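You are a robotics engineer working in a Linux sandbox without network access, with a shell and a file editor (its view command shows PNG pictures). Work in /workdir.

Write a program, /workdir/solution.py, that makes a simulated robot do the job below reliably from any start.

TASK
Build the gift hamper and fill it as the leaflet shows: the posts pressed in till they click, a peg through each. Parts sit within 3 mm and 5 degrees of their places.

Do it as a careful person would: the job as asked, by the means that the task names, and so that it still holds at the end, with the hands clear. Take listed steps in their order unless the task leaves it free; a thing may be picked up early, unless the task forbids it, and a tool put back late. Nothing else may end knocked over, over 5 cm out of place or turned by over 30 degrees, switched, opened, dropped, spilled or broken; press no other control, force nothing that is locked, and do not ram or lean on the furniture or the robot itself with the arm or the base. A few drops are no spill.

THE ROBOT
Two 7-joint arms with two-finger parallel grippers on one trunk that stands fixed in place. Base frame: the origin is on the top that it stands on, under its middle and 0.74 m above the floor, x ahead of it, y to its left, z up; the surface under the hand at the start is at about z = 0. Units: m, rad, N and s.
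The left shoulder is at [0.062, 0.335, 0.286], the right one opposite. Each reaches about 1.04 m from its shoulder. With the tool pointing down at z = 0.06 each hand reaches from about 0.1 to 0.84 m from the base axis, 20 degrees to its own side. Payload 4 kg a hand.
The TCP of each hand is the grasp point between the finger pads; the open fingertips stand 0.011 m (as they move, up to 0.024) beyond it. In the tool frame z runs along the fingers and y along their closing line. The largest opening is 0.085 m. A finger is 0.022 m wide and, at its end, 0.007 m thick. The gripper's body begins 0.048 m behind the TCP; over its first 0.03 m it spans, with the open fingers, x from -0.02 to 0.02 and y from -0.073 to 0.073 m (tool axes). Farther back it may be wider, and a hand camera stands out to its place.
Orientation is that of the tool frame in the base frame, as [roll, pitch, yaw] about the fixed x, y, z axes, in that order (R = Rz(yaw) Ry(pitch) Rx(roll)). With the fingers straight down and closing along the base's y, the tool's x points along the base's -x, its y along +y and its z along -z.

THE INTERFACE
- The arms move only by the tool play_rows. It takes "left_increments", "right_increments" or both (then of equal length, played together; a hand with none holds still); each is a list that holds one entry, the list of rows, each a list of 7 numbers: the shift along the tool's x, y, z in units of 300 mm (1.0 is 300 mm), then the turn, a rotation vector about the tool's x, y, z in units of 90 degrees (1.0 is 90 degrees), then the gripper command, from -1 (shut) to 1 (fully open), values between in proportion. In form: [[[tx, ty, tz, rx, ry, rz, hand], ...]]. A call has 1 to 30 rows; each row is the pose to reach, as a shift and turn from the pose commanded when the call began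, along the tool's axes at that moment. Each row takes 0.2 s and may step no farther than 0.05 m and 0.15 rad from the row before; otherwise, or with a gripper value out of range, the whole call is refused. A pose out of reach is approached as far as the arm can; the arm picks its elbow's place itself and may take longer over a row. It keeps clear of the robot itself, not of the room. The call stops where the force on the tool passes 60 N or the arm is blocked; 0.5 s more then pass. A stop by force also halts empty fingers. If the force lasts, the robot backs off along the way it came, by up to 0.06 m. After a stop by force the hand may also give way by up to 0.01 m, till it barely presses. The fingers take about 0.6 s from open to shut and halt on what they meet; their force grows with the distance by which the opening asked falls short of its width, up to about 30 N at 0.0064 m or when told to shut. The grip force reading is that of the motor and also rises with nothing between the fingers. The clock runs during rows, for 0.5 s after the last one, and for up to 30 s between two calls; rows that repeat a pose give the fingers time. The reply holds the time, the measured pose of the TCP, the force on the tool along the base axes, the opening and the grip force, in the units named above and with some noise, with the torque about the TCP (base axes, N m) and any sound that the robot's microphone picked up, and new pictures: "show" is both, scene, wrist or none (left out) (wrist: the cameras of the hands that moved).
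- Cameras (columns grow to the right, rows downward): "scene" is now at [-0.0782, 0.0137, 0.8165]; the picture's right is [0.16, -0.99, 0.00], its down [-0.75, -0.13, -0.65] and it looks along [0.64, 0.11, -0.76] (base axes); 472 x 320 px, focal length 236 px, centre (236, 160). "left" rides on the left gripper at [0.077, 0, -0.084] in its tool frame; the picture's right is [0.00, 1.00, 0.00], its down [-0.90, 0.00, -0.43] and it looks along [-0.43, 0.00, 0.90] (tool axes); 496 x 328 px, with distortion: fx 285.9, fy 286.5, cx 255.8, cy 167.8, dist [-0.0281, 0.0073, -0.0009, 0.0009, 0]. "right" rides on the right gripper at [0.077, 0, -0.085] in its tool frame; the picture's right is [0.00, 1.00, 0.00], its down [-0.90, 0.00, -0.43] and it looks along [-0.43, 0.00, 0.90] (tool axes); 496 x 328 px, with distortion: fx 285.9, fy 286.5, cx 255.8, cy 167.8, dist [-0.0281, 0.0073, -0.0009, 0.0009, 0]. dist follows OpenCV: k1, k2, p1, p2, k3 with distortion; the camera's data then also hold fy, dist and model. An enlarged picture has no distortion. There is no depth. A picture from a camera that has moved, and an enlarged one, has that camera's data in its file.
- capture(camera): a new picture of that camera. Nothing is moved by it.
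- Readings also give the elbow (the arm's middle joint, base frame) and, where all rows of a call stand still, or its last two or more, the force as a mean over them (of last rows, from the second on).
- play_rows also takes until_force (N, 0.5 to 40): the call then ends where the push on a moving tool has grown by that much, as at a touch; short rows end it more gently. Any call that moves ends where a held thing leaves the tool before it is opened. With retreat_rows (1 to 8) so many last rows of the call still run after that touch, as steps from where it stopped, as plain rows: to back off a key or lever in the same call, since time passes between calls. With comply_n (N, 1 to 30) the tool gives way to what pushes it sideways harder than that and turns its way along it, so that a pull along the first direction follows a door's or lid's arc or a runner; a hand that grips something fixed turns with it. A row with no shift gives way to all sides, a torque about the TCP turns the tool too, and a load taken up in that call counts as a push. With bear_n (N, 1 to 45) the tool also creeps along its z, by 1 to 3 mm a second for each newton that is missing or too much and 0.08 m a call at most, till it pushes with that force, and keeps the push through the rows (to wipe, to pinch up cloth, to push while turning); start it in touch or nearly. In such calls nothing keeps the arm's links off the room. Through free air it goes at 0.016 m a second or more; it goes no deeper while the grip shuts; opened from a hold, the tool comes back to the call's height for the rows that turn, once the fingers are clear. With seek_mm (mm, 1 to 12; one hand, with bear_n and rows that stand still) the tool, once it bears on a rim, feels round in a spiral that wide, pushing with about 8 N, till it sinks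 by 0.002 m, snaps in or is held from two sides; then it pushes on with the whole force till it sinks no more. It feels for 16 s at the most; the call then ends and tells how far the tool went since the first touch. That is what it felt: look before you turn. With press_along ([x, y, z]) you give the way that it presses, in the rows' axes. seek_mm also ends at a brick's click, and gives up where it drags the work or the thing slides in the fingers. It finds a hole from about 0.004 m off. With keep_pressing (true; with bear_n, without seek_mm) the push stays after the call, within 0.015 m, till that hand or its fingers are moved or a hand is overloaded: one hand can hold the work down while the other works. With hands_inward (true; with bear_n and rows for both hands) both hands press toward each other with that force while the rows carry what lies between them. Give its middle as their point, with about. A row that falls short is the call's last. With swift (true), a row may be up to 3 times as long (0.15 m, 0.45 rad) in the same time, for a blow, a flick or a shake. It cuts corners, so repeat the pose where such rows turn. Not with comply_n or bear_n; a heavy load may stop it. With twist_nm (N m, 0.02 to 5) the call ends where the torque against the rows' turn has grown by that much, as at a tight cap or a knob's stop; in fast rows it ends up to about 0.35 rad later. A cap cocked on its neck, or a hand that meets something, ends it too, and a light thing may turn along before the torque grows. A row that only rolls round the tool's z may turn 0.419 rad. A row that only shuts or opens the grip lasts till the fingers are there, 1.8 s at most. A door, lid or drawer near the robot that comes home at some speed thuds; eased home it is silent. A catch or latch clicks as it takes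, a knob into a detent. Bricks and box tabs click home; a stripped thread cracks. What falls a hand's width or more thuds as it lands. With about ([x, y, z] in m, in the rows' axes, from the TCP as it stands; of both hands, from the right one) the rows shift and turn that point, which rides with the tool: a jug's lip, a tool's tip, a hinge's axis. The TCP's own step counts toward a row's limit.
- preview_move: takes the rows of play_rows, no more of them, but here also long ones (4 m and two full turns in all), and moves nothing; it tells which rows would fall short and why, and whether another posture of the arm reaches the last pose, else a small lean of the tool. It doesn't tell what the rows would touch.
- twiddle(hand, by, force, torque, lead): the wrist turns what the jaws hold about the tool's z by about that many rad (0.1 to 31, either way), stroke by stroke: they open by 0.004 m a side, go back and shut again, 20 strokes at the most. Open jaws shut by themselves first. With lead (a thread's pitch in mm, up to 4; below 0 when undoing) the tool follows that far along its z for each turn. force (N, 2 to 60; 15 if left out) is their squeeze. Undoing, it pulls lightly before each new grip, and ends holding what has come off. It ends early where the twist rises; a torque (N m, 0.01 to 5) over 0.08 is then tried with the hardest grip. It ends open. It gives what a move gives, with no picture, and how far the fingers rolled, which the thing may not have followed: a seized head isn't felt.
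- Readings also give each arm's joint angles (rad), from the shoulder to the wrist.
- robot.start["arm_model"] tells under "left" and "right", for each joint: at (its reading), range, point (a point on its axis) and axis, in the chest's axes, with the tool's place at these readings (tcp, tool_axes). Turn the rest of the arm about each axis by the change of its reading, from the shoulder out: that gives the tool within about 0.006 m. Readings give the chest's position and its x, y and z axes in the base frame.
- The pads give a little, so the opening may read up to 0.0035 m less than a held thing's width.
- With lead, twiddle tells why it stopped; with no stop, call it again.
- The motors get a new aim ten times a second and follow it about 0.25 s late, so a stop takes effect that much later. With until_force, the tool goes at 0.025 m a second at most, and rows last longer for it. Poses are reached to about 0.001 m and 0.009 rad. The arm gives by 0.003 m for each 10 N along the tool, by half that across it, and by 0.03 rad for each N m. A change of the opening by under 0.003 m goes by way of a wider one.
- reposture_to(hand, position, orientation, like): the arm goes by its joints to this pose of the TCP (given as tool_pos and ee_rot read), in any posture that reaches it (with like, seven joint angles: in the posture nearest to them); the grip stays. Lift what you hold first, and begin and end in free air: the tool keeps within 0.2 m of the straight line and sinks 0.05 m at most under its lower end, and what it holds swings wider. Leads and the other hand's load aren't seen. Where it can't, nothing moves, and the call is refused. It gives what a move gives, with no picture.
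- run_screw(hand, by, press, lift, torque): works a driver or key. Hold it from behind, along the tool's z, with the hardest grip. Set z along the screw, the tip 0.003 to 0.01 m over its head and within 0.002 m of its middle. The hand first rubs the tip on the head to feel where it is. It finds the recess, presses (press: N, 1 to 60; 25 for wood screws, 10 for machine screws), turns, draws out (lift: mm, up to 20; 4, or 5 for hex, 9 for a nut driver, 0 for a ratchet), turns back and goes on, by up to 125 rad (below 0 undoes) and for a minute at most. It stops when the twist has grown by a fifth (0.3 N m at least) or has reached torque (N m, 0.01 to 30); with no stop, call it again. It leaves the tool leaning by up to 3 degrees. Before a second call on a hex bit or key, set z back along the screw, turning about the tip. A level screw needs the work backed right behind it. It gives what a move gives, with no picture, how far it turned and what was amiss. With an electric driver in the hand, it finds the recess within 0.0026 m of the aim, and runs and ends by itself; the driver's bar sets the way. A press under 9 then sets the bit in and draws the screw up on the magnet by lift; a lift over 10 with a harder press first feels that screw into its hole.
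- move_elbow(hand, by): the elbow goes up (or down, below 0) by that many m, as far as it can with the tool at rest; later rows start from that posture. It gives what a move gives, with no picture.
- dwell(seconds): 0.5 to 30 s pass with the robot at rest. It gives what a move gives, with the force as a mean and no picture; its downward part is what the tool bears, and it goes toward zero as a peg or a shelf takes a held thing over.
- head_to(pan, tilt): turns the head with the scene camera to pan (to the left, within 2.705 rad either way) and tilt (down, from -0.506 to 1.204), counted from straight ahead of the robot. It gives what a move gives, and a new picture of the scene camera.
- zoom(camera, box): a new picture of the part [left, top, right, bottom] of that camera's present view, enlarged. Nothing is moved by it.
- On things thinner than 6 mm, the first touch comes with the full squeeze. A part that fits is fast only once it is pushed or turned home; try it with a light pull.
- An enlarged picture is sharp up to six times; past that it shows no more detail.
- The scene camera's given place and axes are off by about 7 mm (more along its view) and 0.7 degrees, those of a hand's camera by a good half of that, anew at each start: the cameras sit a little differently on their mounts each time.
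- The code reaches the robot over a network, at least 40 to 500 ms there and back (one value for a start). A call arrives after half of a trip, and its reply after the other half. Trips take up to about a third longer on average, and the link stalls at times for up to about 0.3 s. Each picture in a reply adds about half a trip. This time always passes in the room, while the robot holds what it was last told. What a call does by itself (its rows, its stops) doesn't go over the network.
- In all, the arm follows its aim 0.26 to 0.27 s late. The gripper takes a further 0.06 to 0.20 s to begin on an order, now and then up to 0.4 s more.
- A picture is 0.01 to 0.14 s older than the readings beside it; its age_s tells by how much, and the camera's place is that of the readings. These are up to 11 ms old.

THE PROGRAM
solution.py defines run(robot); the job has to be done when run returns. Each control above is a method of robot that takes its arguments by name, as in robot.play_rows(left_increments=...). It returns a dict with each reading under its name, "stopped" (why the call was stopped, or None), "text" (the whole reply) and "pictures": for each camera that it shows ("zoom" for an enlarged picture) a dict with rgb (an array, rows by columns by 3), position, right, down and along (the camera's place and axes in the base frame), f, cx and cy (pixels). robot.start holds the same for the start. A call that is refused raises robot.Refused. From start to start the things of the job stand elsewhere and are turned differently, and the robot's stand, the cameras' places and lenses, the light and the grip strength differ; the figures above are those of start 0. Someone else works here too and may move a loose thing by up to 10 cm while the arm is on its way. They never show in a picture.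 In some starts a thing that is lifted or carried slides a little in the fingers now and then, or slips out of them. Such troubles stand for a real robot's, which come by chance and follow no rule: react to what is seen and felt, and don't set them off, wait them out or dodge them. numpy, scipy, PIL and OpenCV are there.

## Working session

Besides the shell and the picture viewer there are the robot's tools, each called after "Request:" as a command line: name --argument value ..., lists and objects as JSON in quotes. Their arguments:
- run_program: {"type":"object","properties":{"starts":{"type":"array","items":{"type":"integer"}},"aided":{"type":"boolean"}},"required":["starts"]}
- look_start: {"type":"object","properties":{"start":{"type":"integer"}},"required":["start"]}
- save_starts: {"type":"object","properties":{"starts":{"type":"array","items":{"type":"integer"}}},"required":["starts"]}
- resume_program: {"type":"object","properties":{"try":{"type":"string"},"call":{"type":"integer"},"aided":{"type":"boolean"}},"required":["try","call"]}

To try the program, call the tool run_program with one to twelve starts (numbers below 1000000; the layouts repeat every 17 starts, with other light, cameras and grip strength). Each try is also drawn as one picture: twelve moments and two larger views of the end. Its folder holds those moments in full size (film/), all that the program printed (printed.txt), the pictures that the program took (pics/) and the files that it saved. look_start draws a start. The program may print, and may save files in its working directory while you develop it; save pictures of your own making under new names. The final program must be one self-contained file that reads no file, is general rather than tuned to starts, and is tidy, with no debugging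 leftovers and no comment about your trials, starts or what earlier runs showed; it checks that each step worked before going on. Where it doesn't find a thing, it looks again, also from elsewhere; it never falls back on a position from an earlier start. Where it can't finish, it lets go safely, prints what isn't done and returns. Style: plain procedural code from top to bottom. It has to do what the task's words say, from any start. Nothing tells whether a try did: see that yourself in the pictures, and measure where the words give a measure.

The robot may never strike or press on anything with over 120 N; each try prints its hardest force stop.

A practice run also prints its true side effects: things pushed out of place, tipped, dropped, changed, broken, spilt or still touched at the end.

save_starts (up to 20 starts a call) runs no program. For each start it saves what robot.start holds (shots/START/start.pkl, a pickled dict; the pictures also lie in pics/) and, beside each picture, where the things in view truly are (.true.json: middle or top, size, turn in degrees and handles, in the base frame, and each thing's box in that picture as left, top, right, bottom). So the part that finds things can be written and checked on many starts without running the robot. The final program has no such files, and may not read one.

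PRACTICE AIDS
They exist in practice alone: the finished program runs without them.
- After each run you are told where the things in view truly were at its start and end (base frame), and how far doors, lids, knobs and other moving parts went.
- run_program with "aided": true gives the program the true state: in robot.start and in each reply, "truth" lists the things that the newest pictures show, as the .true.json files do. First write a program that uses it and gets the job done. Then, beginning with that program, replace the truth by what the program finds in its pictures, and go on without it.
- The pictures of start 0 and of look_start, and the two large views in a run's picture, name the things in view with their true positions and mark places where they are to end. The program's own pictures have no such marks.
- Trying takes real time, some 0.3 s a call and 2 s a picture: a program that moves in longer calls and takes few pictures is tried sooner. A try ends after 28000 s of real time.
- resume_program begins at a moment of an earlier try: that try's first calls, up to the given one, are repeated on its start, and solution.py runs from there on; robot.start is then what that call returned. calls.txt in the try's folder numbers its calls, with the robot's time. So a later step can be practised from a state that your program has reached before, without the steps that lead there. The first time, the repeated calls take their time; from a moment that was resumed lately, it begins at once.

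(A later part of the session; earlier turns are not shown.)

View /workdir/runs/022_start205/film.png

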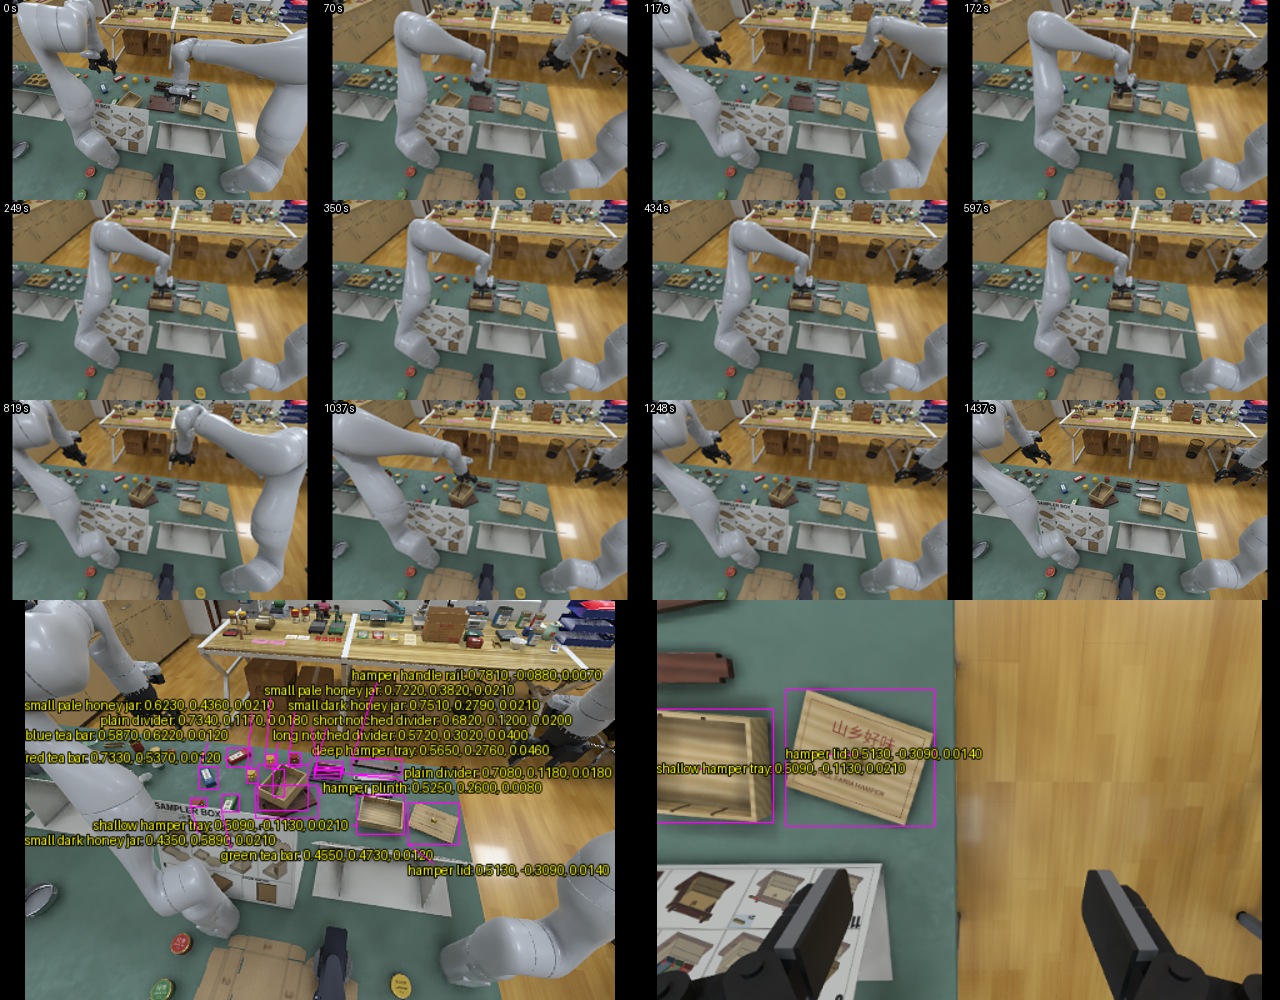

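```bash
cd /workdir; ls runs | tail -15; wc -l src/*; grep -v "^   #\|lined up" runs/022_start205/log.txt | tail -80 | cut -c1-220
```

```text
020_start112
020_start122
020_start124
020_start126
021_start108
022_start200
022_start201
022_start202
022_start203
022_start204
022_start205
022_start206
022_start207
022_start208
022_start209
    94 src/10_geometry.py
   159 src/20_arm.py
   166 src/30_shapes.py
   274 src/40_vision.py
    83 src/50_finding.py
   104 src/55_detect.py
   178 src/57_locate.py
   130 src/60_clear.py
   269 src/65_plan.py
    42 src/68_steps.py
   311 src/70_sight.py
   317 src/80_handle.py
   156 src/90_main.py
  2283 total
 > hunt long divider cpu 151
 LOCATE[4] long divider v[461, 463, 466, 468] merit=0.106 middle [547.7 184.9  88.8] z-row [-0.72 -0.38  0.59]
 > look_round cpu 159
  fit[87] hamper v[470] su=0.05 col=1.00 d=[-2.1  -0.01 -0.  ] [-0.  -0.1 -0.8] at [515.4 104.3  -0. ]
  fit[88] hamper v[472] su=0.11 col=1.00 d=[ 0.01  0.09 -0.  ] [ 0.   0.  -0.5] at [515.3 106.4  -0. ]
  fit[89] hamper v[475] su=0.13 col=1.00 d=[ 2.57  0.86 -0.13] [-0.1  0.1 -3. ] at [514.5 109.   -0.1]
  fit[90] hamper v[477] su=0.06 col=1.00 d=[-0.39 -0.8  -0.01] [ 0. -0. -3.] at [516.2 106.1  -0. ]
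  fit[91] long divider v[470, 472, 475, 477] su=0.35 col=0.88 d=[0.7  0.29 0.5 ] [-17.2  -7.3  -8.6] at [533.  206.8  48.6]
 LOCATE[5] long divider v[470, 472, 475, 477] merit=0.224 middle [478.1 297.3  72.2] z-row [-0.78  0.62 -0.08]
  fit[92] long divider v[470, 472, 475, 477] su=0.25 col=0.79 d=[0.1  1.74 0.19] [ -2.    8.9 -25.3] at [465.5 289.6  74.3]
  missing after ['long divider']
STEP 1 long divider call 477 cpu 169
 > choose long divider cpu 169
 ! SETBACK in choose no long divider was found
 > recover cpu 169
  missing before ['long divider']
 > survey cpu 169
 > hunt long divider cpu 185
 LOCATE[6] long divider v[480, 482, 485, 487, 489] merit=0.078 middle [512.1 223.6  47.1] z-row [-0.56 -0.17  0.81]
 > look_round cpu 195
  fit[93] hamper v[491] su=0.10 col=1.00 d=[-4.05 -0.57  0.15] [-0.  -0.  -5.2] at [516.  102.4   0.2]
  fit[94] hamper v[493] su=0.09 col=1.00 d=[-1.88  2.54 -0.1 ] [-0.1  0.   3.9] at [512.9 104.5  -0.1]
  fit[95] hamper v[496] su=0.12 col=1.00 d=[-1.25  0.67  0.05] [-0.  -0.1 -0.8] at [514.7 105.2   0. ]
  fit[96] hamper v[498] su=0.06 col=1.00 d=[-0.53 -0.56  0.07] [-0.   0.  -0.9] at [515.9 105.9   0.1]
  fit[97] long divider v[491, 493, 496, 498] su=0.28 col=0.81 d=[-1.08  1.12 -1.63] [ 10.  -19.6  22.7] at [535.4 205.3  48. ]
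 LOCATE[7] long divider v[491, 493, 496, 498] merit=0.187 middle [475.7 338.8   0.5] z-row [ 0.21 -0.95 -0.23]
  fit[98] long divider v[491, 493, 496, 498] su=0.42 col=0.68 d=[ 0.59 -2.   -0.61] [10.7 -8.8 14.7] at [467.1 350.8   6. ]
  missing after []
STEP 1 long divider call 498 cpu 206
 > choose long divider cpu 206
 > overview cpu 210
  fit[99] hamper v[502] su=0.11 col=1.00 d=[-3.46 -0.34  0.05] [-0.1 -0.  -4.4] at [515.8 103.    0.1]
 > recover cpu 210
  missing before []
 > survey cpu 210
 > hunt long divider cpu 230
 LOCATE[8] long divider v[505, 507, 510, 512] merit=0.100 middle [551.1 190.   73.6] z-row [-0.57  0.39 -0.72]
 > look_round cpu 240
  fit[100] hamper v[514] su=0.06 col=1.00 d=[-1.24 -0.23 -0.  ] [ 0.  -0.1 -3.7] at [515.6 105.2  -0. ]
  fit[101] hamper v[516] su=0.11 col=1.00 d=[2.99 2.89 0.06] [-0.2  0.1  9.9] at [512.4 109.4   0.1]
  fit[102] hamper v[519] su=0.11 col=1.00 d=[ 5.4   0.37 -0.28] [ 0.   0.1 -0.2] at [514.9 111.8  -0.3]
  fit[103] hamper v[521] su=0.06 col=1.00 d=[-1.7  -1.22 -0.03] [ 0.1 -0.  -4.3] at [516.6 104.8  -0. ]
  fit[104] long divider v[514, 516, 519, 521] su=0.41 col=0.80 d=[-0.37 -1.06 -0.99] [-0.8 10.8  9.6] at [466.  351.4   5.3]
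 LOCATE[9] long divider v[514, 516, 519, 521] merit=0.287 middle [570.7 302.7  38.4] z-row [ 0.03 -0.02 -1.  ]
  fit[105] long divider v[514, 516, 519, 521] su=0.81 col=0.61 d=[ 0.81 -0.15 -0.09] [-11.5 -24.6  -6.1] at [571.1 302.5  53.6]
  missing after []
STEP 1 long divider call 521 cpu 250
 > choose long divider cpu 250
 > overview cpu 256
  fit[106] hamper v[525] su=0.14 col=1.00 d=[-3.31 -4.1   0.02] [-0.   0.   0.2] at [519.5 103.2   0. ]
 > recover cpu 256
  missing before []
 > survey cpu 256
 > hunt long divider cpu 276
 LOCATE[10] long divider v[528, 530, 533, 535, 537] merit=0.090 middle [566.9 299.   41.8] z-row [-0.04 -0.25 -0.97]
 > look_round cpu 287
  fit[107] hamper v[544] su=0.12 col=1.00 d=[ 0.83  0.79 -0.02] [-0.   0.   0.1] at [514.6 107.2  -0. ]
  fit[108] hamper v[546] su=0.12 col=1.00 d=[ 0.66 -0.55 -0.02] [ 0.   0.  -0.6] at [515.9 107.1  -0. ]
  fit[109] long divider v[539, 541, 544, 546] su=0.79 col=0.89 d=[-0.49 -0.34 -0.92] [ 4.8  2.1 -1.3] at [571.6 302.2  54.5]
  missing after []
STEP 1 long divider call 546 cpu 288
 > choose long divider cpu 288
 > overview cpu 293
  fit[110] hamper v[550] su=0.12 col=1.00 d=[-2.59 -0.23 -0.18] [ -0.1  -0.1 -18.2] at [515.6 103.9  -0.2]
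 > recover cpu 293
  missing before []
 > survey cpu 293
 > hunt long divider cpu 312
 LOCATE[11] long divider v[552, 554, 558, 560] merit=0.155 middle [571.6 304.6  40.1] z-row [-0.03  0.17 -0.99]
 > look_round cpu 321
  fit[111] hamper v[567] su=0.11 col=1.00 d=[-0.02  1.    0.04] [ 0.  -0.1  4.5] at [514.4 106.4   0. ]
  fit[112] hamper v[569] su=0.14 col=1.00 d=[-0.65  0.1   0.02] [-0.  -0.  -1.6] at [515.3 105.8   0. ]
  fit[113] long divider v[562, 564, 567, 569] su=0.82 col=0.92 d=[ 0.07 -0.06  0.17] [3.7 0.6 0.8] at [571.5 302.1  54.3]
  missing after []
STEP 1 long divider call 569 cpu 321
 > choose long divider cpu 321
 > overview cpu 326
  fit[114] hamper v[573] su=0.13 col=1.00 d=[-2.59 -0.81  0.26] [-0.   0.1 -9.6] at [516.2 103.9   0.3]
 > withdraw cpu 327
END call 576 cpu 326.54388905 peak MB 558
```

```bash
cd /workdir; cat src/80_handle*
```

```text
# ---------------------------------------------------------------- taking and putting down

def line_up(robot, hand, target, points, tolerance, way=UP):
    """Moves to the target till these points of the tool's frame are in their places, seen along the way."""
    for attempt in range(10):
        shift_to(robot, hand, between(tool(hand), target, 0.7 if attempt else 1))
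        miss = norm(np.cross(apply(tool(hand), points) - apply(target, points), way), 1).max()
        if miss < tolerance * (1 + attempt / 6):
            break
    if miss > 0.003:
        raise Setback("the hand could not be lined up")


def feel(robot, hand, shift, force, step=0.002):
    """Moves by the shift, gently, till it meets this force; tells whether it did."""
    rows = line(tool(hand), moved(tool(hand), shift), max(step, norm(shift) / 28))
    return bool(play(robot, hand, rows, until_force=force)["stopped"])


def seek(robot, hand, way, width=2):
    """Feels round on a rim till the held part sinks in."""
    along = (tool(hand)[:3, :3].T @ way).tolist()
    play(robot, hand, [tool(hand)] * 3, bear_n=8, press_along=along, seek_mm=width)


def grip(robot, part, plan):
    """Comes up to the part, measuring it on the way, and shuts the fingers on it."""
    hand, kind = plan["hand"], part["kind"]
    part["pose"] = part["pose"] @ plan["turn"]
    aim = part["pose"] @ plan["aim"]
    out = -aim[:3, 2] if STATE[other_hand(hand)]["held"] else way_out(aim)
    tips = apply(aim, (0, 0, tip_length(plan["width"])))
    depth = min(0.03, ((apply(part["pose"], SHAPES[kind]["corners"]) - tips) @ out).max() + 0.011)
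    set_opening(robot, hand, plan["opening"])
    travel(robot, hand, moved(aim, HOVER * out))
    sight(robot, hand, part, 0.004)
    shift_to(robot, hand, moved(part["pose"] @ plan["aim"], depth * out))
    sight(robot, hand, part, 0.0015)
    aim = part["pose"] @ plan["aim"]
    line_up(robot, hand, moved(aim, depth * out), [(0, 0, 0.02), (0.04, 0, 0.02)], 0.0007, out)
    if feel(robot, hand, (aim - tool(hand))[:3, 3] @ out * out, 5, 0.003):
        if (tool(hand) - aim)[:3, 3] @ out > 0.003:
            give_up_grip(robot, part, plan, out, f"the fingers met something before the {kind}")
        shift_to(robot, hand, moved(tool(hand), 0.0008 * out))
    set_opening(robot, hand, 0.0)
    if not -0.004 < reading(hand, "opening") - plan["width"] < 0.004 or reading(hand, "opening") < 0.002:
        give_up_grip(robot, part, plan, out, f"the fingers did not close on the {kind}")
    in_hand = inverse(plan["pose"])
    in_hand[[0, 2], 3] += (inverse(tool(hand)) @ aim)[[0, 2], 3]
    STATE[hand].update({"held": part, "in hand": in_hand, "settled": in_hand, "planned": in_hand, "width": plan["width"]})


def give_up_grip(robot, part, plan, out, reason):
    """Opens the fingers and draws them back; the part may not lie as it seemed to."""
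    set_opening(robot, plan["hand"], plan["opening"])
    shift_to(robot, plan["hand"], moved(part["pose"] @ plan["aim"], HOVER * out))
    lose(part, part["pose"])
    raise Setback(reason)


def take(robot, part, plan):
    """Grips the part, lifts it and measures it in the hand."""
    hand = plan["hand"]
    if "meeting" in plan:
        take(robot, part, plan["pick"])
        return hand_over(robot, part, plan)
    grip(robot, part, plan)
    low, top = raised(tool(hand), 0.02), lifted(hand, tool(hand), tool(hand)[2, 3] + HOVER)
    follow(robot, hand, line(tool(hand), low, 0.007) + line(low, top, 0.015) + [top])
    sight_load(robot, hand)


def hand_over(robot, part, plan):
    """Holds the part out in the air for the other hand, which takes it over by its plan."""
    giver = plan["pick"]["hand"]
    travel(robot, giver, holding_at(giver, plan["meeting"]))
    sight_load(robot, giver)
    part["pose"] = load_pose(giver)
    grip(robot, part, plan)
    STATE[giver]["held"], STATE["working"] = None, giver
    set_opening(robot, giver, STATE[giver]["width"] + SPARE)
    shift_to(robot, giver, tool(giver) @ pose((0, 0, -HOVER)))
    sight_load(robot, plan["hand"])


def let_go(robot, hand):
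    """Opens the fingers a little and draws the hand up and away."""
    part = STATE[hand]["held"]
    part["pose"], STATE[hand]["held"] = load_pose(hand), None
    set_opening(robot, hand, STATE[hand]["width"] + RELEASE)
    low, top = raised(tool(hand), 0.02), lifted(hand, tool(hand), tool(hand)[2, 3] + HOVER)
    follow(robot, hand, line(tool(hand), low, 0.01) + line(low, top, 0.02))


def set_down(robot, hand, spot):
    """Puts the held part down on the table."""
    part = STATE[hand]["held"]
    travel(robot, hand, raised(holding_at(hand, spot), 0.04))
    try:
        sight_load(robot, hand)
        height = 0.011
    except Setback:
        height = 0.04
    shift_to(robot, hand, raised(holding_at(hand, spot), height))
    feel(robot, hand, -(height + 0.004) * UP, 3, 0.0015)
    let_go(robot, hand)
    part["pose"] = moved(spot, (part["pose"] - spot)[:3, 3] * (1, 1, 0))


def put_aside(robot, hand):
    """Sets the held part down on a free spot, or where it came from: upright, if the hand's hold allows that."""
    part, others = STATE[hand]["held"], scenery()
    kind, grasp = part["kind"], {"pose": inverse(STATE[hand]["in hand"]), "width": STATE[hand]["width"]}
    for rest, (margin, limit) in itertools.product(RESTS, ((0.03, 1.5), (0.008, 5))):
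        turns = [turn for turn in turns_of(kind) if from_above(rest @ turn @ grasp["pose"])]
        spots = free_spots(kind, load_pose(hand), others, rest, margin) if turns else []
        if underside(kind, part["pose"]) < 0.001 and part["pose"][2, :3] @ rest[2, :3] > 0.999:
            spots.append(part["pose"])
        for spot, turn in itertools.product(spots, turns):
            if put_cost(hand, kind, [raised(spot @ turn, 0.002)], grasp, others) < limit:
                return set_down(robot, hand, spot @ turn)
    raise Setback(f"there is no room to put the {kind} down")


# ---------------------------------------------------------------- seating

GROOVE_PLAY, BEVEL = 0.0005, 0.0019  # of a divider: how far it can shift in its grooves, and how high its bevel is


def stand_off(job):
    """The shift that keeps a post well off the trays while it comes down beside them."""
    return (job["kind"] == "post") * 0.25 * (seat_of(job) - hamper())[:3, 3] * (1, 1, 0)


def goals_of(job):
    """The poses through which the part is led at the end, in the base frame."""
    seat, way = raised(seat_of(job), job["drop"]), hamper()[:3, :3] @ job["along"]
    if job["kind"] == "peg":
        return [moved(seat, -way * part * job["way"]) for part in (1, 0.5, 0)]
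    return [moved(seat, stand_off(job) + 0.02 * UP)] * (job["kind"] == "post") + [seat]


def aim_at_seat(robot, hand, job, views):
    """Brings the held part just before its seat, or a divider over the rim beside it; returns the seat's pose."""
    kind, way = job["kind"], hamper()[:3, :3] @ job["along"]
    before = pose(-way * job["way"] + (0.008 * seat_of(job)[:3, 1] + 0.009 * UP if "divider" in kind else -0.0015 * way))
    for move, aside in ((travel, 0.035 * UP + stand_off(job)), (shift_to, 0.003 * UP + stand_off(job) / 6)):
        if differ(STATE[hand]["in hand"], STATE[hand]["planned"], 0.004, 0.06):
            grasp = {"pose": inverse(STATE[hand]["in hand"]), "width": STATE[hand]["width"]}
            if put_cost(hand, kind, [raised(goal, 0.001) for goal in goals_of(job)], grasp, scenery()) == np.inf:
                raise Setback(f"the {kind} has slid too far in the fingers")
        move(robot, hand, moved(holding_at(hand, before @ seat_of(job)), aside))
        views = views + [sight_load(robot, hand)]
    sight_hamper(views, 0.001)
    seat = sight_seat(views, job)
    points = apply(STATE[hand]["in hand"], SHAPES[kind]["corners"])
    tolerance = 0.0007 if any(word in kind for word in ("jar", "bar", "peg", "divider")) else 0.0004
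    line_up(robot, hand, holding_at(hand, before @ seat), points, tolerance, way)
    return seat


def way_left(hand, job, seat):
    """How far the held part still is from where it is to be let go."""
    return (seat - load_pose(hand))[:3, 3] @ hamper()[:3, :3] @ job["along"] - job["drop"]


def enter(robot, hand, job, seat, may_seek):
    """Pushes the held part a little way past the rim; tells whether it went in."""
    way, rim = hamper()[:3, :3] @ job["along"], job["way"] - job["drop"]
    feel(robot, hand, way * (way_left(hand, job, seat) - rim + 0.0035), 3, 0.001)
    early = way_left(hand, job, seat) - rim
    if early > -0.0015 and may_seek:
        seek(robot, hand, way)
    if way_left(hand, job, seat) - rim < min(early, 0) - 0.0015 or early < -0.0015:
        return True
    if 0.001 < early < 0.012:  # met so soon, the part has slid down in the fingers
        STATE[hand]["settled"] = inverse(tool(hand)) @ moved(load_pose(hand), early * way)
    return False


def square_up(robot, hand, job, seat):
    """Presses a divider on the rim beside its grooves, which levels it in the fingers and tells its height."""
    if not feel(robot, hand, -0.022 * UP, 7, 0.0007):
        raise Setback("the divider did not meet the rim")
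    place = load_pose(hand)
    on_rim = flat(*place[:2, 3], seat[2, 3] + job["way"], yaw_of(place))
    STATE[hand]["in hand"] = STATE[hand]["settled"] = inverse(tool(hand)) @ on_rim
    shift_to(robot, hand, raised(tool(hand), 0.002))


def thread(robot, hand, job, seat):
    """Tries a divider on its grooves, too lightly to swing it in the fingers, till both its ends go in freely.
    Its lower edges are bevelled, so the depth at which it is stopped tells how far it is from the grooves."""
    square_up(robot, hand, job, seat)
    bounds, rim = SHAPES[job["kind"]]["corners"], raised(seat, job["way"])
    guesses = np.random.default_rng(0).normal(size=(8000, 4)) * (0.0008, 0.0008, 0.0003, 0.004)  # x, y, z, yaw
    weights = np.ones(len(guesses))
    for _ in range(14):
        x, y, _, yaw = np.average(guesses, 0, weights)
        line_up(robot, hand, holding_at(hand, rim @ flat(x, y, 0.001, yaw)), apply(STATE[hand]["in hand"], bounds), 0.0005)
        stopped = feel(robot, hand, ((rim - load_pose(hand))[2, 3] - 0.005) * UP, 1.5, 0.0003)
        at = inverse(rim) @ load_pose(hand)
        if at[2, 3] < -0.0028:
            return True
        along, across, depth, turn = (guesses - (*at[:3, 3], yaw_of(at))).T
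        overlap = np.maximum(np.abs(along), np.abs(across) + np.abs(turn) * bounds[:, 0].max()) - GROOVE_PLAY
        weights *= 0.03 + stopped * (overlap > 0) * np.exp(-0.5 * ((depth - np.maximum(0, BEVEL - overlap)) / 0.0003) ** 2)
    return False


def push_home(robot, hand, job, seat):
    """Pushes the held part on till it is in its seat or is stopped."""
    kind, way = job["kind"], hamper()[:3, :3] @ job["along"]
    beyond = 0 if job["drop"] or kind == "peg" else 0.0015
    for attempt in range(4 if kind in ("peg", "rail", "post") else 1):
        if attempt % 2:
            seek(robot, hand, way)
        feel(robot, hand, way * (way_left(hand, job, seat) + beyond), 3.5 if "divider" in kind else 6)
        if way_left(hand, job, seat) < (0.004 if kind == "post" else 0.0015):
            break


def ease_in(robot, hand):
    """Slides a tray or the lid toward its lower side, while it hangs on one rim and has swung in the fingers."""
    for _ in range(3):
        sight_load(robot, hand)
        slope = load_pose(hand)[:3, 2] * (1, 1, 0)
        if norm(slope) < 0.012:
            break
        feel(robot, hand, 0.0015 * unit(slope), 4, 0.0005)
        feel(robot, hand, -0.004 * UP, 6, 0.001)


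def seat_part(robot, hand, job, views):
    """Brings the held part into its seat and lets go; tells whether it was felt to get all the way."""
    kind, way = job["kind"], hamper()[:3, :3] @ job["along"]
    for attempt in range(5):
        seat = aim_at_seat(robot, hand, job, views)
        start, may_seek = tool(hand), attempt > 1 or kind == "post"
        if thread(robot, hand, job, seat) if "divider" in kind else enter(robot, hand, job, seat, may_seek):
            push_home(robot, hand, job, seat)
            if nests(job):
                ease_in(robot, hand)
            # Drawn back, a divider that has caught in its grooves would lift the tray.
            if way_left(hand, job, seat) < min(0.01, 0.45 * job["way"]) or "divider" in kind:
                break
        if attempt > 3 and nests(job):
            break  # a tray or the lid is safe on the rim, and can be taken from there afresh
        shift_to(robot, hand, moved(tool(hand), way * ((start - tool(hand))[:3, 3] @ way - 0.008)))
    else:
        raise Setback(f"the {kind} did not go in")
    if kind == "post" and not STATE["clicked"]:
        feel(robot, hand, way * 0.01, 28, 0.001)
    home = way_left(hand, job, seat) < 0.0015
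    let_go(robot, hand)
    return home


def press_on(robot, point, yaws, force, travel_most, drag=None):
    """Presses down on a point with the shut fingertips, by so far at most, and drags it if asked to;
    returns the height that they got to."""
    options = [(effort(hand, raised(target, 0.008), 0.0, scenery()) + 3 * lean, hand, target)
               for hand in HANDS for yaw in yaws for lean in (0, 0.15, 0.3)
               for target in [pointing_down(point, yaw, lean) @ pose((0, 0, -tip_length(0.0)))]]
    cost, hand, target = min(options, key=lambda option: option[0])
    if cost == np.inf:
        raise Setback("no hand can press there")
    set_opening(robot, hand, 0.0)
    travel(robot, hand, raised(target, 0.03))
    line_up(robot, hand, raised(target, 0.008), [(0, 0, 0.02)], 0.0008)
    feel(robot, hand, -0.008 * UP - travel_most * UP, force, 0.001)
    reached = point[2] + (tool(hand) - target)[2, 3]
    if drag is not None:
        feel(robot, hand, drag, 8, 0.0005)
    shift_to(robot, hand, raised(tool(hand), point[2] + 0.03 - reached))
    return reached


def press_down(robot, part, job):
    """Presses a divider or the rail down, toward the end that is higher; tells whether it was felt to be home."""
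    seat, slope = seat_of(job), part["pose"][2, 0]
    point = SHAPES[part["kind"]]["corners"].max(0) * UP + (np.clip(slope * 0.8, -0.035, 0.035), 0, 0)
    above = max(0, (apply(part["pose"], point) - apply(seat, point))[2])
    part["pose"] = raised(seat, above)
    reached = press_on(robot, apply(part["pose"], point), yaw_of(seat) + np.array([0, np.pi]), 10, above + 0.002)
    above = max(0, reached - apply(seat, point)[2])
    part["pose"] = raised(seat, above)
    return above < 0.0015


def centre_bar(robot, part, job):
    """Slides a bar to the middle of its compartment, with the fingertips on its top."""
    seat = seat_of(job)
    top, drag = apply(seat, SHAPES[part["kind"]]["face"] * UP), (seat - part["pose"])[:3, 3] * (1, 1, 0)
    part["pose"] = moved(seat, -drag)
    press_on(robot, top - drag, yaw_of(seat) + np.array([0, np.pi]), 3, 0.002, drag)


def centre_peg(robot, part, job):
    """Grips a peg that is in its hole once more, and slides it to the middle."""
    seat, way = seat_of(job), hamper()[:3, 0]
    plan = best_plan("peg", part["pose"], [part["pose"], seat], scenery(part), turns=[np.eye(4)])
    if plan is None:
        raise Setback("the peg cannot be gripped again")
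    grip(robot, part, plan)
    feel(robot, plan["hand"], way * ((seat - load_pose(plan["hand"]))[:3, 3] @ way), 15, 0.001)
    let_go(robot, plan["hand"])


def click_home(robot, part, job):
    """Presses on the post's top, unless it has clicked already."""
    if not STATE["clicked"]:
        reached = press_on(robot, apply(part["pose"], POST_TOP), yaw_of(hamper()) + np.arange(4) * np.pi / 2, 35, 0.016)
        if not STATE["clicked"] and reached > apply(seat_of(job), POST_TOP)[2] + 0.001:
            raise Setback("the post did not click home")
```

```bash
cd /workdir; grep -n "STEP\|SETBACK\| > " runs/022_start205/log.txt | head -60 | cut -c1-200; cat dev/lg.sh; cat dev/t32.py
```

```text
33:STEP 0 deep tray call 32 cpu 34
34: > choose deep tray cpu 34
35: > overview cpu 34
42: > take deep tray left cost=0.0 open=26 grasp=[  0.   -59.    63.05] [   0.  3141.6    0. ] cpu 34
60: > seat_part deep tray cpu 35
61: > aim_at_seat deep tray cpu 35
82: > enter deep tray cpu 36
84: > push_home deep tray cpu 36
86: > ease_in cpu 36
92: > let_go cpu 36
95: > look_round cpu 36
116:STEP 1 long divider call 69 cpu 39
117: > choose long divider cpu 39
118: > overview cpu 39
122: > take long divider left cost=0.0 open=13 grasp=[ 0.  0. 39.] [   0.  3141.6    0. ] cpu 39
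140: > seat_part long divider cpu 40
141: > aim_at_seat long divider cpu 40
159: > thread long divider cpu 40
160: > square_up long divider cpu 40
241: > aim_at_seat long divider cpu 41
260: > thread long divider cpu 42
261: > square_up long divider cpu 42
334: > aim_at_seat long divider cpu 42
352: > thread long divider cpu 43
353: > square_up long divider cpu 43
423: > aim_at_seat long divider cpu 43
440: > thread long divider cpu 44
441: > square_up long divider cpu 44
519: > aim_at_seat long divider cpu 44
537: > thread long divider cpu 45
538: > square_up long divider cpu 45
606: ! SETBACK in seat_part the long divider did not go in
607: > recover cpu 45
608: > put_aside cpu 45
609: > set_down cpu 45
619: > let_go cpu 45
623: > survey cpu 45
635: > hunt long divider cpu 65
637: > look_round cpu 76
654:STEP 1 long divider call 433 cpu 87
655: > choose long divider cpu 87
656: ! SETBACK in choose no long divider was found
657: > recover cpu 87
659: > survey cpu 87
672: > hunt long divider cpu 109
674: > look_round cpu 120
691:STEP 1 long divider call 454 cpu 131
692: > choose long divider cpu 131
693: > overview cpu 134
699: > recover cpu 134
701: > survey cpu 134
712: > hunt long divider cpu 151
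714: > look_round cpu 159
732:STEP 1 long divider call 477 cpu 169
733: > choose long divider cpu 169
734: ! SETBACK in choose no long divider was found
735: > recover cpu 169
737: > survey cpu 169
750: > hunt long divider cpu 185
752: > look_round cpu 195
#!/bin/bash
# lg.sh run from_call to_call [width]: the log between two calls, without the simple fits
awk -v a=$2 -v b=$3 '/^ +#[0-9]+/{n=substr($1,2)+0} n>=a&&n<=b' /workdir/runs/$1/log.txt | grep -v zoom | sed "s/ j3=[-0-9.]*//; s/  */ /g; s/'until_force'/uf/; s/; the commanded pose is now the measured one//" | cut -c1-${4:-190}
# threading tries in the divider's axes, with the force and torque
exec(open('/workdir/dev/off.py').read())
R=[]
for run in sys.argv[1:]:
    try: D=LOG(run)
    except Exception: continue
    calls=D['calls'].all() if hasattr(D['calls'],'all') else D['calls'];del D
    P=lambda r,h: pose(r[h+'_tool_pos'],Rotation.from_euler('xyz',r[h+'_ee_rot']).as_rotvec())
    for k,(name,kw,r) in enumerate(calls[:-3]):
        if kw.get('until_force')==7 and r['stopped']:
            h='left' if 'left_increments' in kw else 'right';rim=P(r,h)[2,3]
            row=np.array(calls[k+2][1].get(h+'_increments',[[[0]*7]])[0][-1]);nom=P(calls[k+1][2],h)@pose(row[:3]*0.3,row[3:6]*np.pi/2)
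            ay=unit(nom[:3,1]*(1,1,0));ax=np.cross(ay,-UP)
            tries=[];j=k+2;ok=False
            while j<len(calls) and calls[j][1].get('until_force') not in (7,5,3):
                if calls[j][1].get('until_force')==1.5:
                    rr=calls[j][2];r0=calls[j-1][2];p=P(rr,h);d=(p-nom)[:3,3]*1000;F=np.array(rr[h+'_force']);T=np.array(rr[h+'_ft_torque'])
                    tries.append((d@ax,d@ay,-turn_of(p@inverse(nom))[2]*1000,(p[2,3]-rim)*1000,bool(rr['stopped']),F[2],T@ay,F@ax,F@ay,T[2]))
                if calls[j][1].get('until_force')==3.5:
                    ok=True;p=P(calls[j][2],h);d=(p-nom)[:3,3]*1000;end=(d@ax,d@ay,-turn_of(p@inverse(nom))[2]*1000,(p[2,3]-rim)*1000);break
                j+=1
            R.append((run,k,h,ok,tries,end if ok else None))
pickle.dump(R,open('/tmp/thread2.pkl','wb'))
```

```bash
cd /workdir; cat src/90_main*; cat src/68_steps*
```

```text
# ---------------------------------------------------------------- the job

TRIES = 8


def loose(kind):
    return [part for part in STATE["parts"] if part["kind"] == kind and not part["built"] and part["pose"] is not None]


def choose(robot, job):
    """A part for the step and the plan to take it by. If that helps, it is first set down elsewhere on the table;
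    if it lies so that no hand can set it upright, it goes from hand to hand."""
    kind, goals = job["kind"], goals_of(job)
    sways = (0, 0.04, -0.04, 0.08, -0.08, 0.12, -0.12, 0.16, -0.16) if "divider" in kind else (0,)
    for attempt in range(3):
        parts = [part for part in loose(kind) if not lies_flat(kind, part["pose"])] or loose(kind)
        if not parts:
            raise Setback(f"no {kind} was found")
        plans = [(part, best_plan(kind, part["pose"], goals, scenery(part), sways)) for part in parts]
        part, plan = min(plans, key=lambda option: option[1]["cost"] if option[1] else 99 + option[0]["pose"][0, 3])
        if plan and (plan["cost"] < 2 or "divider" in kind or attempt):
            return part, plan
        picks = all_picks(kind, part["pose"], scenery(part))
        spot, pick = best_detour(kind, part["pose"], picks, goals, scenery(part), plan["cost"] - 1 if plan else 20)
        if pick:
            take(robot, part, pick)
            set_down(robot, pick["hand"], spot)
            continue
        plan = plan or best_exchange(kind, picks, goals, scenery(part))
        if plan is None:
            break
        if plan.get("direct", True):
            return part, plan
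        take(robot, part, plan)
        put_aside(robot, plan["hand"])
    lose(part, part["pose"])  # it may not lie as it seemed to
    raise Setback(f"no way was found to bring the {kind} to its place")


def in_place(part, job):
    return miss_of(part, job) < (0.0018 if job["kind"] == "peg" else 0.0022)


def part_way_in(part, job):
    """Whether the part is in its place, or has entered it and needs only to be pushed on."""
    kind, offsets = job["kind"], offsets_of(part, job)
    if "bar" in kind:
        return norm(offsets, 1).max() < 0.009
    return in_place(part, job) or (
        any(word in kind for word in ("divider", "post", "rail", "peg"))
        and norm(np.cross(offsets, job["along"]), 1).max() < 0.004
        and np.abs(offsets @ job["along"]).max() < job["way"] - 0.001)


def fetch_and_seat(robot, job):
    """Brings a part into the step's seat; returns it, and whether it was felt to get all the way."""
    part, plan = choose(robot, job)
    STATE["attempts"].append(plan)
    views = [overview(robot, plan["hand"], goals_of(job)[0] @ plan["pose"])]
    sight_hamper(views, 0.003)
    take(robot, part, plan)
    return part, seat_part(robot, plan["hand"], job, views)


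def do_step(robot, job):
    """Seats the step's part, and checks that it sits in its place."""
    kind, STATE["clicked"] = job["kind"], False
    there = [part for part in loose(kind) if part_way_in(part, job) and not part.pop("stuck", False)]
    part, home = (there[0], in_place(there[0], job)) if there else fetch_and_seat(robot, job)
    for attempt in range(4):
        if not home and ("divider" in kind or kind == "rail"):
            home = press_down(robot, part, job)
        elif attempt and kind == "peg":
            centre_peg(robot, part, job)
        elif attempt and "bar" in kind:
            centre_bar(robot, part, job)
        elif attempt:
            break
        views = sight_seated(robot, part, job)
        if not part_way_in(part, job):
            break
        if kind == "post":
            click_home(robot, part, job)
        # A divider's height is felt better than it is seen.
        home = kind == "post" or in_place(part, job) or home and "divider" in kind and miss_of(part, job) < 0.006
        if home:
            return add_to_hamper(part, job, views)
    part["stuck"] = kind != "peg"
    raise Setback(f"the {kind} does not sit in its place")


def recover(robot, attempt):
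    """Empties the hands and looks the table over again, each time from other places."""
    for hand in HANDS:
        if STATE[hand]["held"]:
            put_aside(robot, hand)
    survey(robot, LOOKOUTS[attempt % 2])


def begin(robot):
    """Finds the parts and takes the plinth as the hamper's base."""
    read_arms(robot.start)
    take_reply(robot.start)
    read_cameras(robot.start)
    STATE["parts"] = [new_part(kind) for kind in ["plinth", "rack"] + [job["kind"] for job in STEPS]]
    first_survey(robot)
    if missing_parts():
        survey(robot, LOOKOUTS[1])
    plinth = STATE["parts"][0]
    if plinth["pose"] is None:
        raise Setback("the plinth was not found")
    if plinth["pose"][:2, 0] @ (-1, 1) < 0:
        plinth["pose"] = plinth["pose"] @ flat(0, 0, 0, np.pi)
    plinth.update(built=True, seat=np.eye(4), play=np.eye(4))
    draw_hamper()


def persist(robot, job):
    """Tries a step till it has worked; tells whether it has."""
    STATE["attempts"] = []
    for attempt in range(TRIES):
        try:
            if attempt:
                recover(robot, attempt - 1)
            do_step(robot, job)
            return True
        except (Setback, robot.Refused) as setback:
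            print(f"Setback with the {job['kind']}: {setback}.")
    return False


def withdraw(robot):
    """Puts down what the hands still hold, and takes them away from the work."""
    for hand in HANDS:
        try:
            if STATE[hand]["held"]:
                put_aside(robot, hand)
            if STATE["working"] == hand:
                travel(robot, hand, PARKED[hand])
        except (Setback, robot.Refused) as setback:
            print(f"The {hand} hand could not withdraw: {setback}.")


def run(robot):
    STATE["working"] = None
    to_do = list(STEPS)
    try:
        begin(robot)
        while to_do and persist(robot, to_do[0]):
            to_do.pop(0)
    except (Setback, robot.Refused) as setback:
        print(f"The work could not begin: {setback}.")
    withdraw(robot)
    print("Not done: " + ", ".join(job["kind"] for job in to_do) + "." if to_do else "The hamper is built and filled.")


# ---------------------------------------------------------------- the leaflet

RELEASE = 0.004  # the fingers open by this much to let go
RECESS, DEEP_FLOOR, DEEP_RIM, SHALLOW_FLOOR, SHALLOW_RIM, SHOULDER = 11, 20, 70, 74, 106, 156  # heights in the hamper


def step(kind, mate, x, y, z, way, turn=np.eye(4), drop=0.0, along=-UP):
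    """A part, what it goes into, its seat in the plinth's frame, how far it slides to get there and
    along what, and how far above the seat it has to be let go."""
    return {"kind": kind, "mate": mate, "seat": flat(x * MM, y * MM, z * MM) @ turn, "way": way * MM,
            "drop": drop * MM, "along": np.array(along, float)}


def nests(job):
    return "tray" in job["kind"] or job["kind"] == "lid"


ACROSS = flat(0, 0, 0, np.pi / 2)
UPRIGHT = pose((6 * MM, 0, 93 * MM), (0, -np.pi / 2, 0))
STEPS = [
    step("deep tray", "plinth", 0, 0, RECESS, 5),
    step("long divider", "deep tray", 0, 0, DEEP_FLOOR, 50),
    step("short divider", "deep tray", 0, 0, DEEP_FLOOR, 50, ACROSS),
    step("pale jar", "deep tray", -37.5, 28.5, DEEP_FLOOR, 50),
    step("dark jar", "deep tray", 37.5, 28.5, DEEP_FLOOR, 50),
    step("dark jar", "deep tray", -37.5, -28.5, DEEP_FLOOR, 50),
    step("pale jar", "deep tray", 37.5, -28.5, DEEP_FLOOR, 50),
    step("shallow tray", "deep tray", 0, 0, DEEP_RIM - 5, 5),
    step("plain divider", "shallow tray", -25.3, 0, SHALLOW_FLOOR, 32, ACROSS),
    step("plain divider", "shallow tray", 25.3, 0, SHALLOW_FLOOR, 32, ACROSS),
    step("red bar", "shallow tray", -50.7, 0, SHALLOW_FLOOR, 32, ACROSS, drop=17.5),
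    step("green bar", "shallow tray", 0, 0, SHALLOW_FLOOR, 32, ACROSS, drop=11.5),
    step("blue bar", "shallow tray", 50.7, 0, SHALLOW_FLOOR, 32, ACROSS, drop=17.5),
    step("lid", "shallow tray", 0, 0, SHALLOW_RIM - 5, 5),
    step("post", "plinth", -POST_X, 0, 4, 12, UPRIGHT),
    step("post", "plinth", POST_X, 0, 4, 12, UPRIGHT),
    step("rail", "post", 0, 0, SHOULDER, 34),
    step("peg", "post", -POST_X, 0, SHOULDER + 14.7, 31, along=(1, 0, 0)),
    step("peg", "post", POST_X, 0, SHOULDER + 14.7, 31, along=(-1, 0, 0)),
]
```

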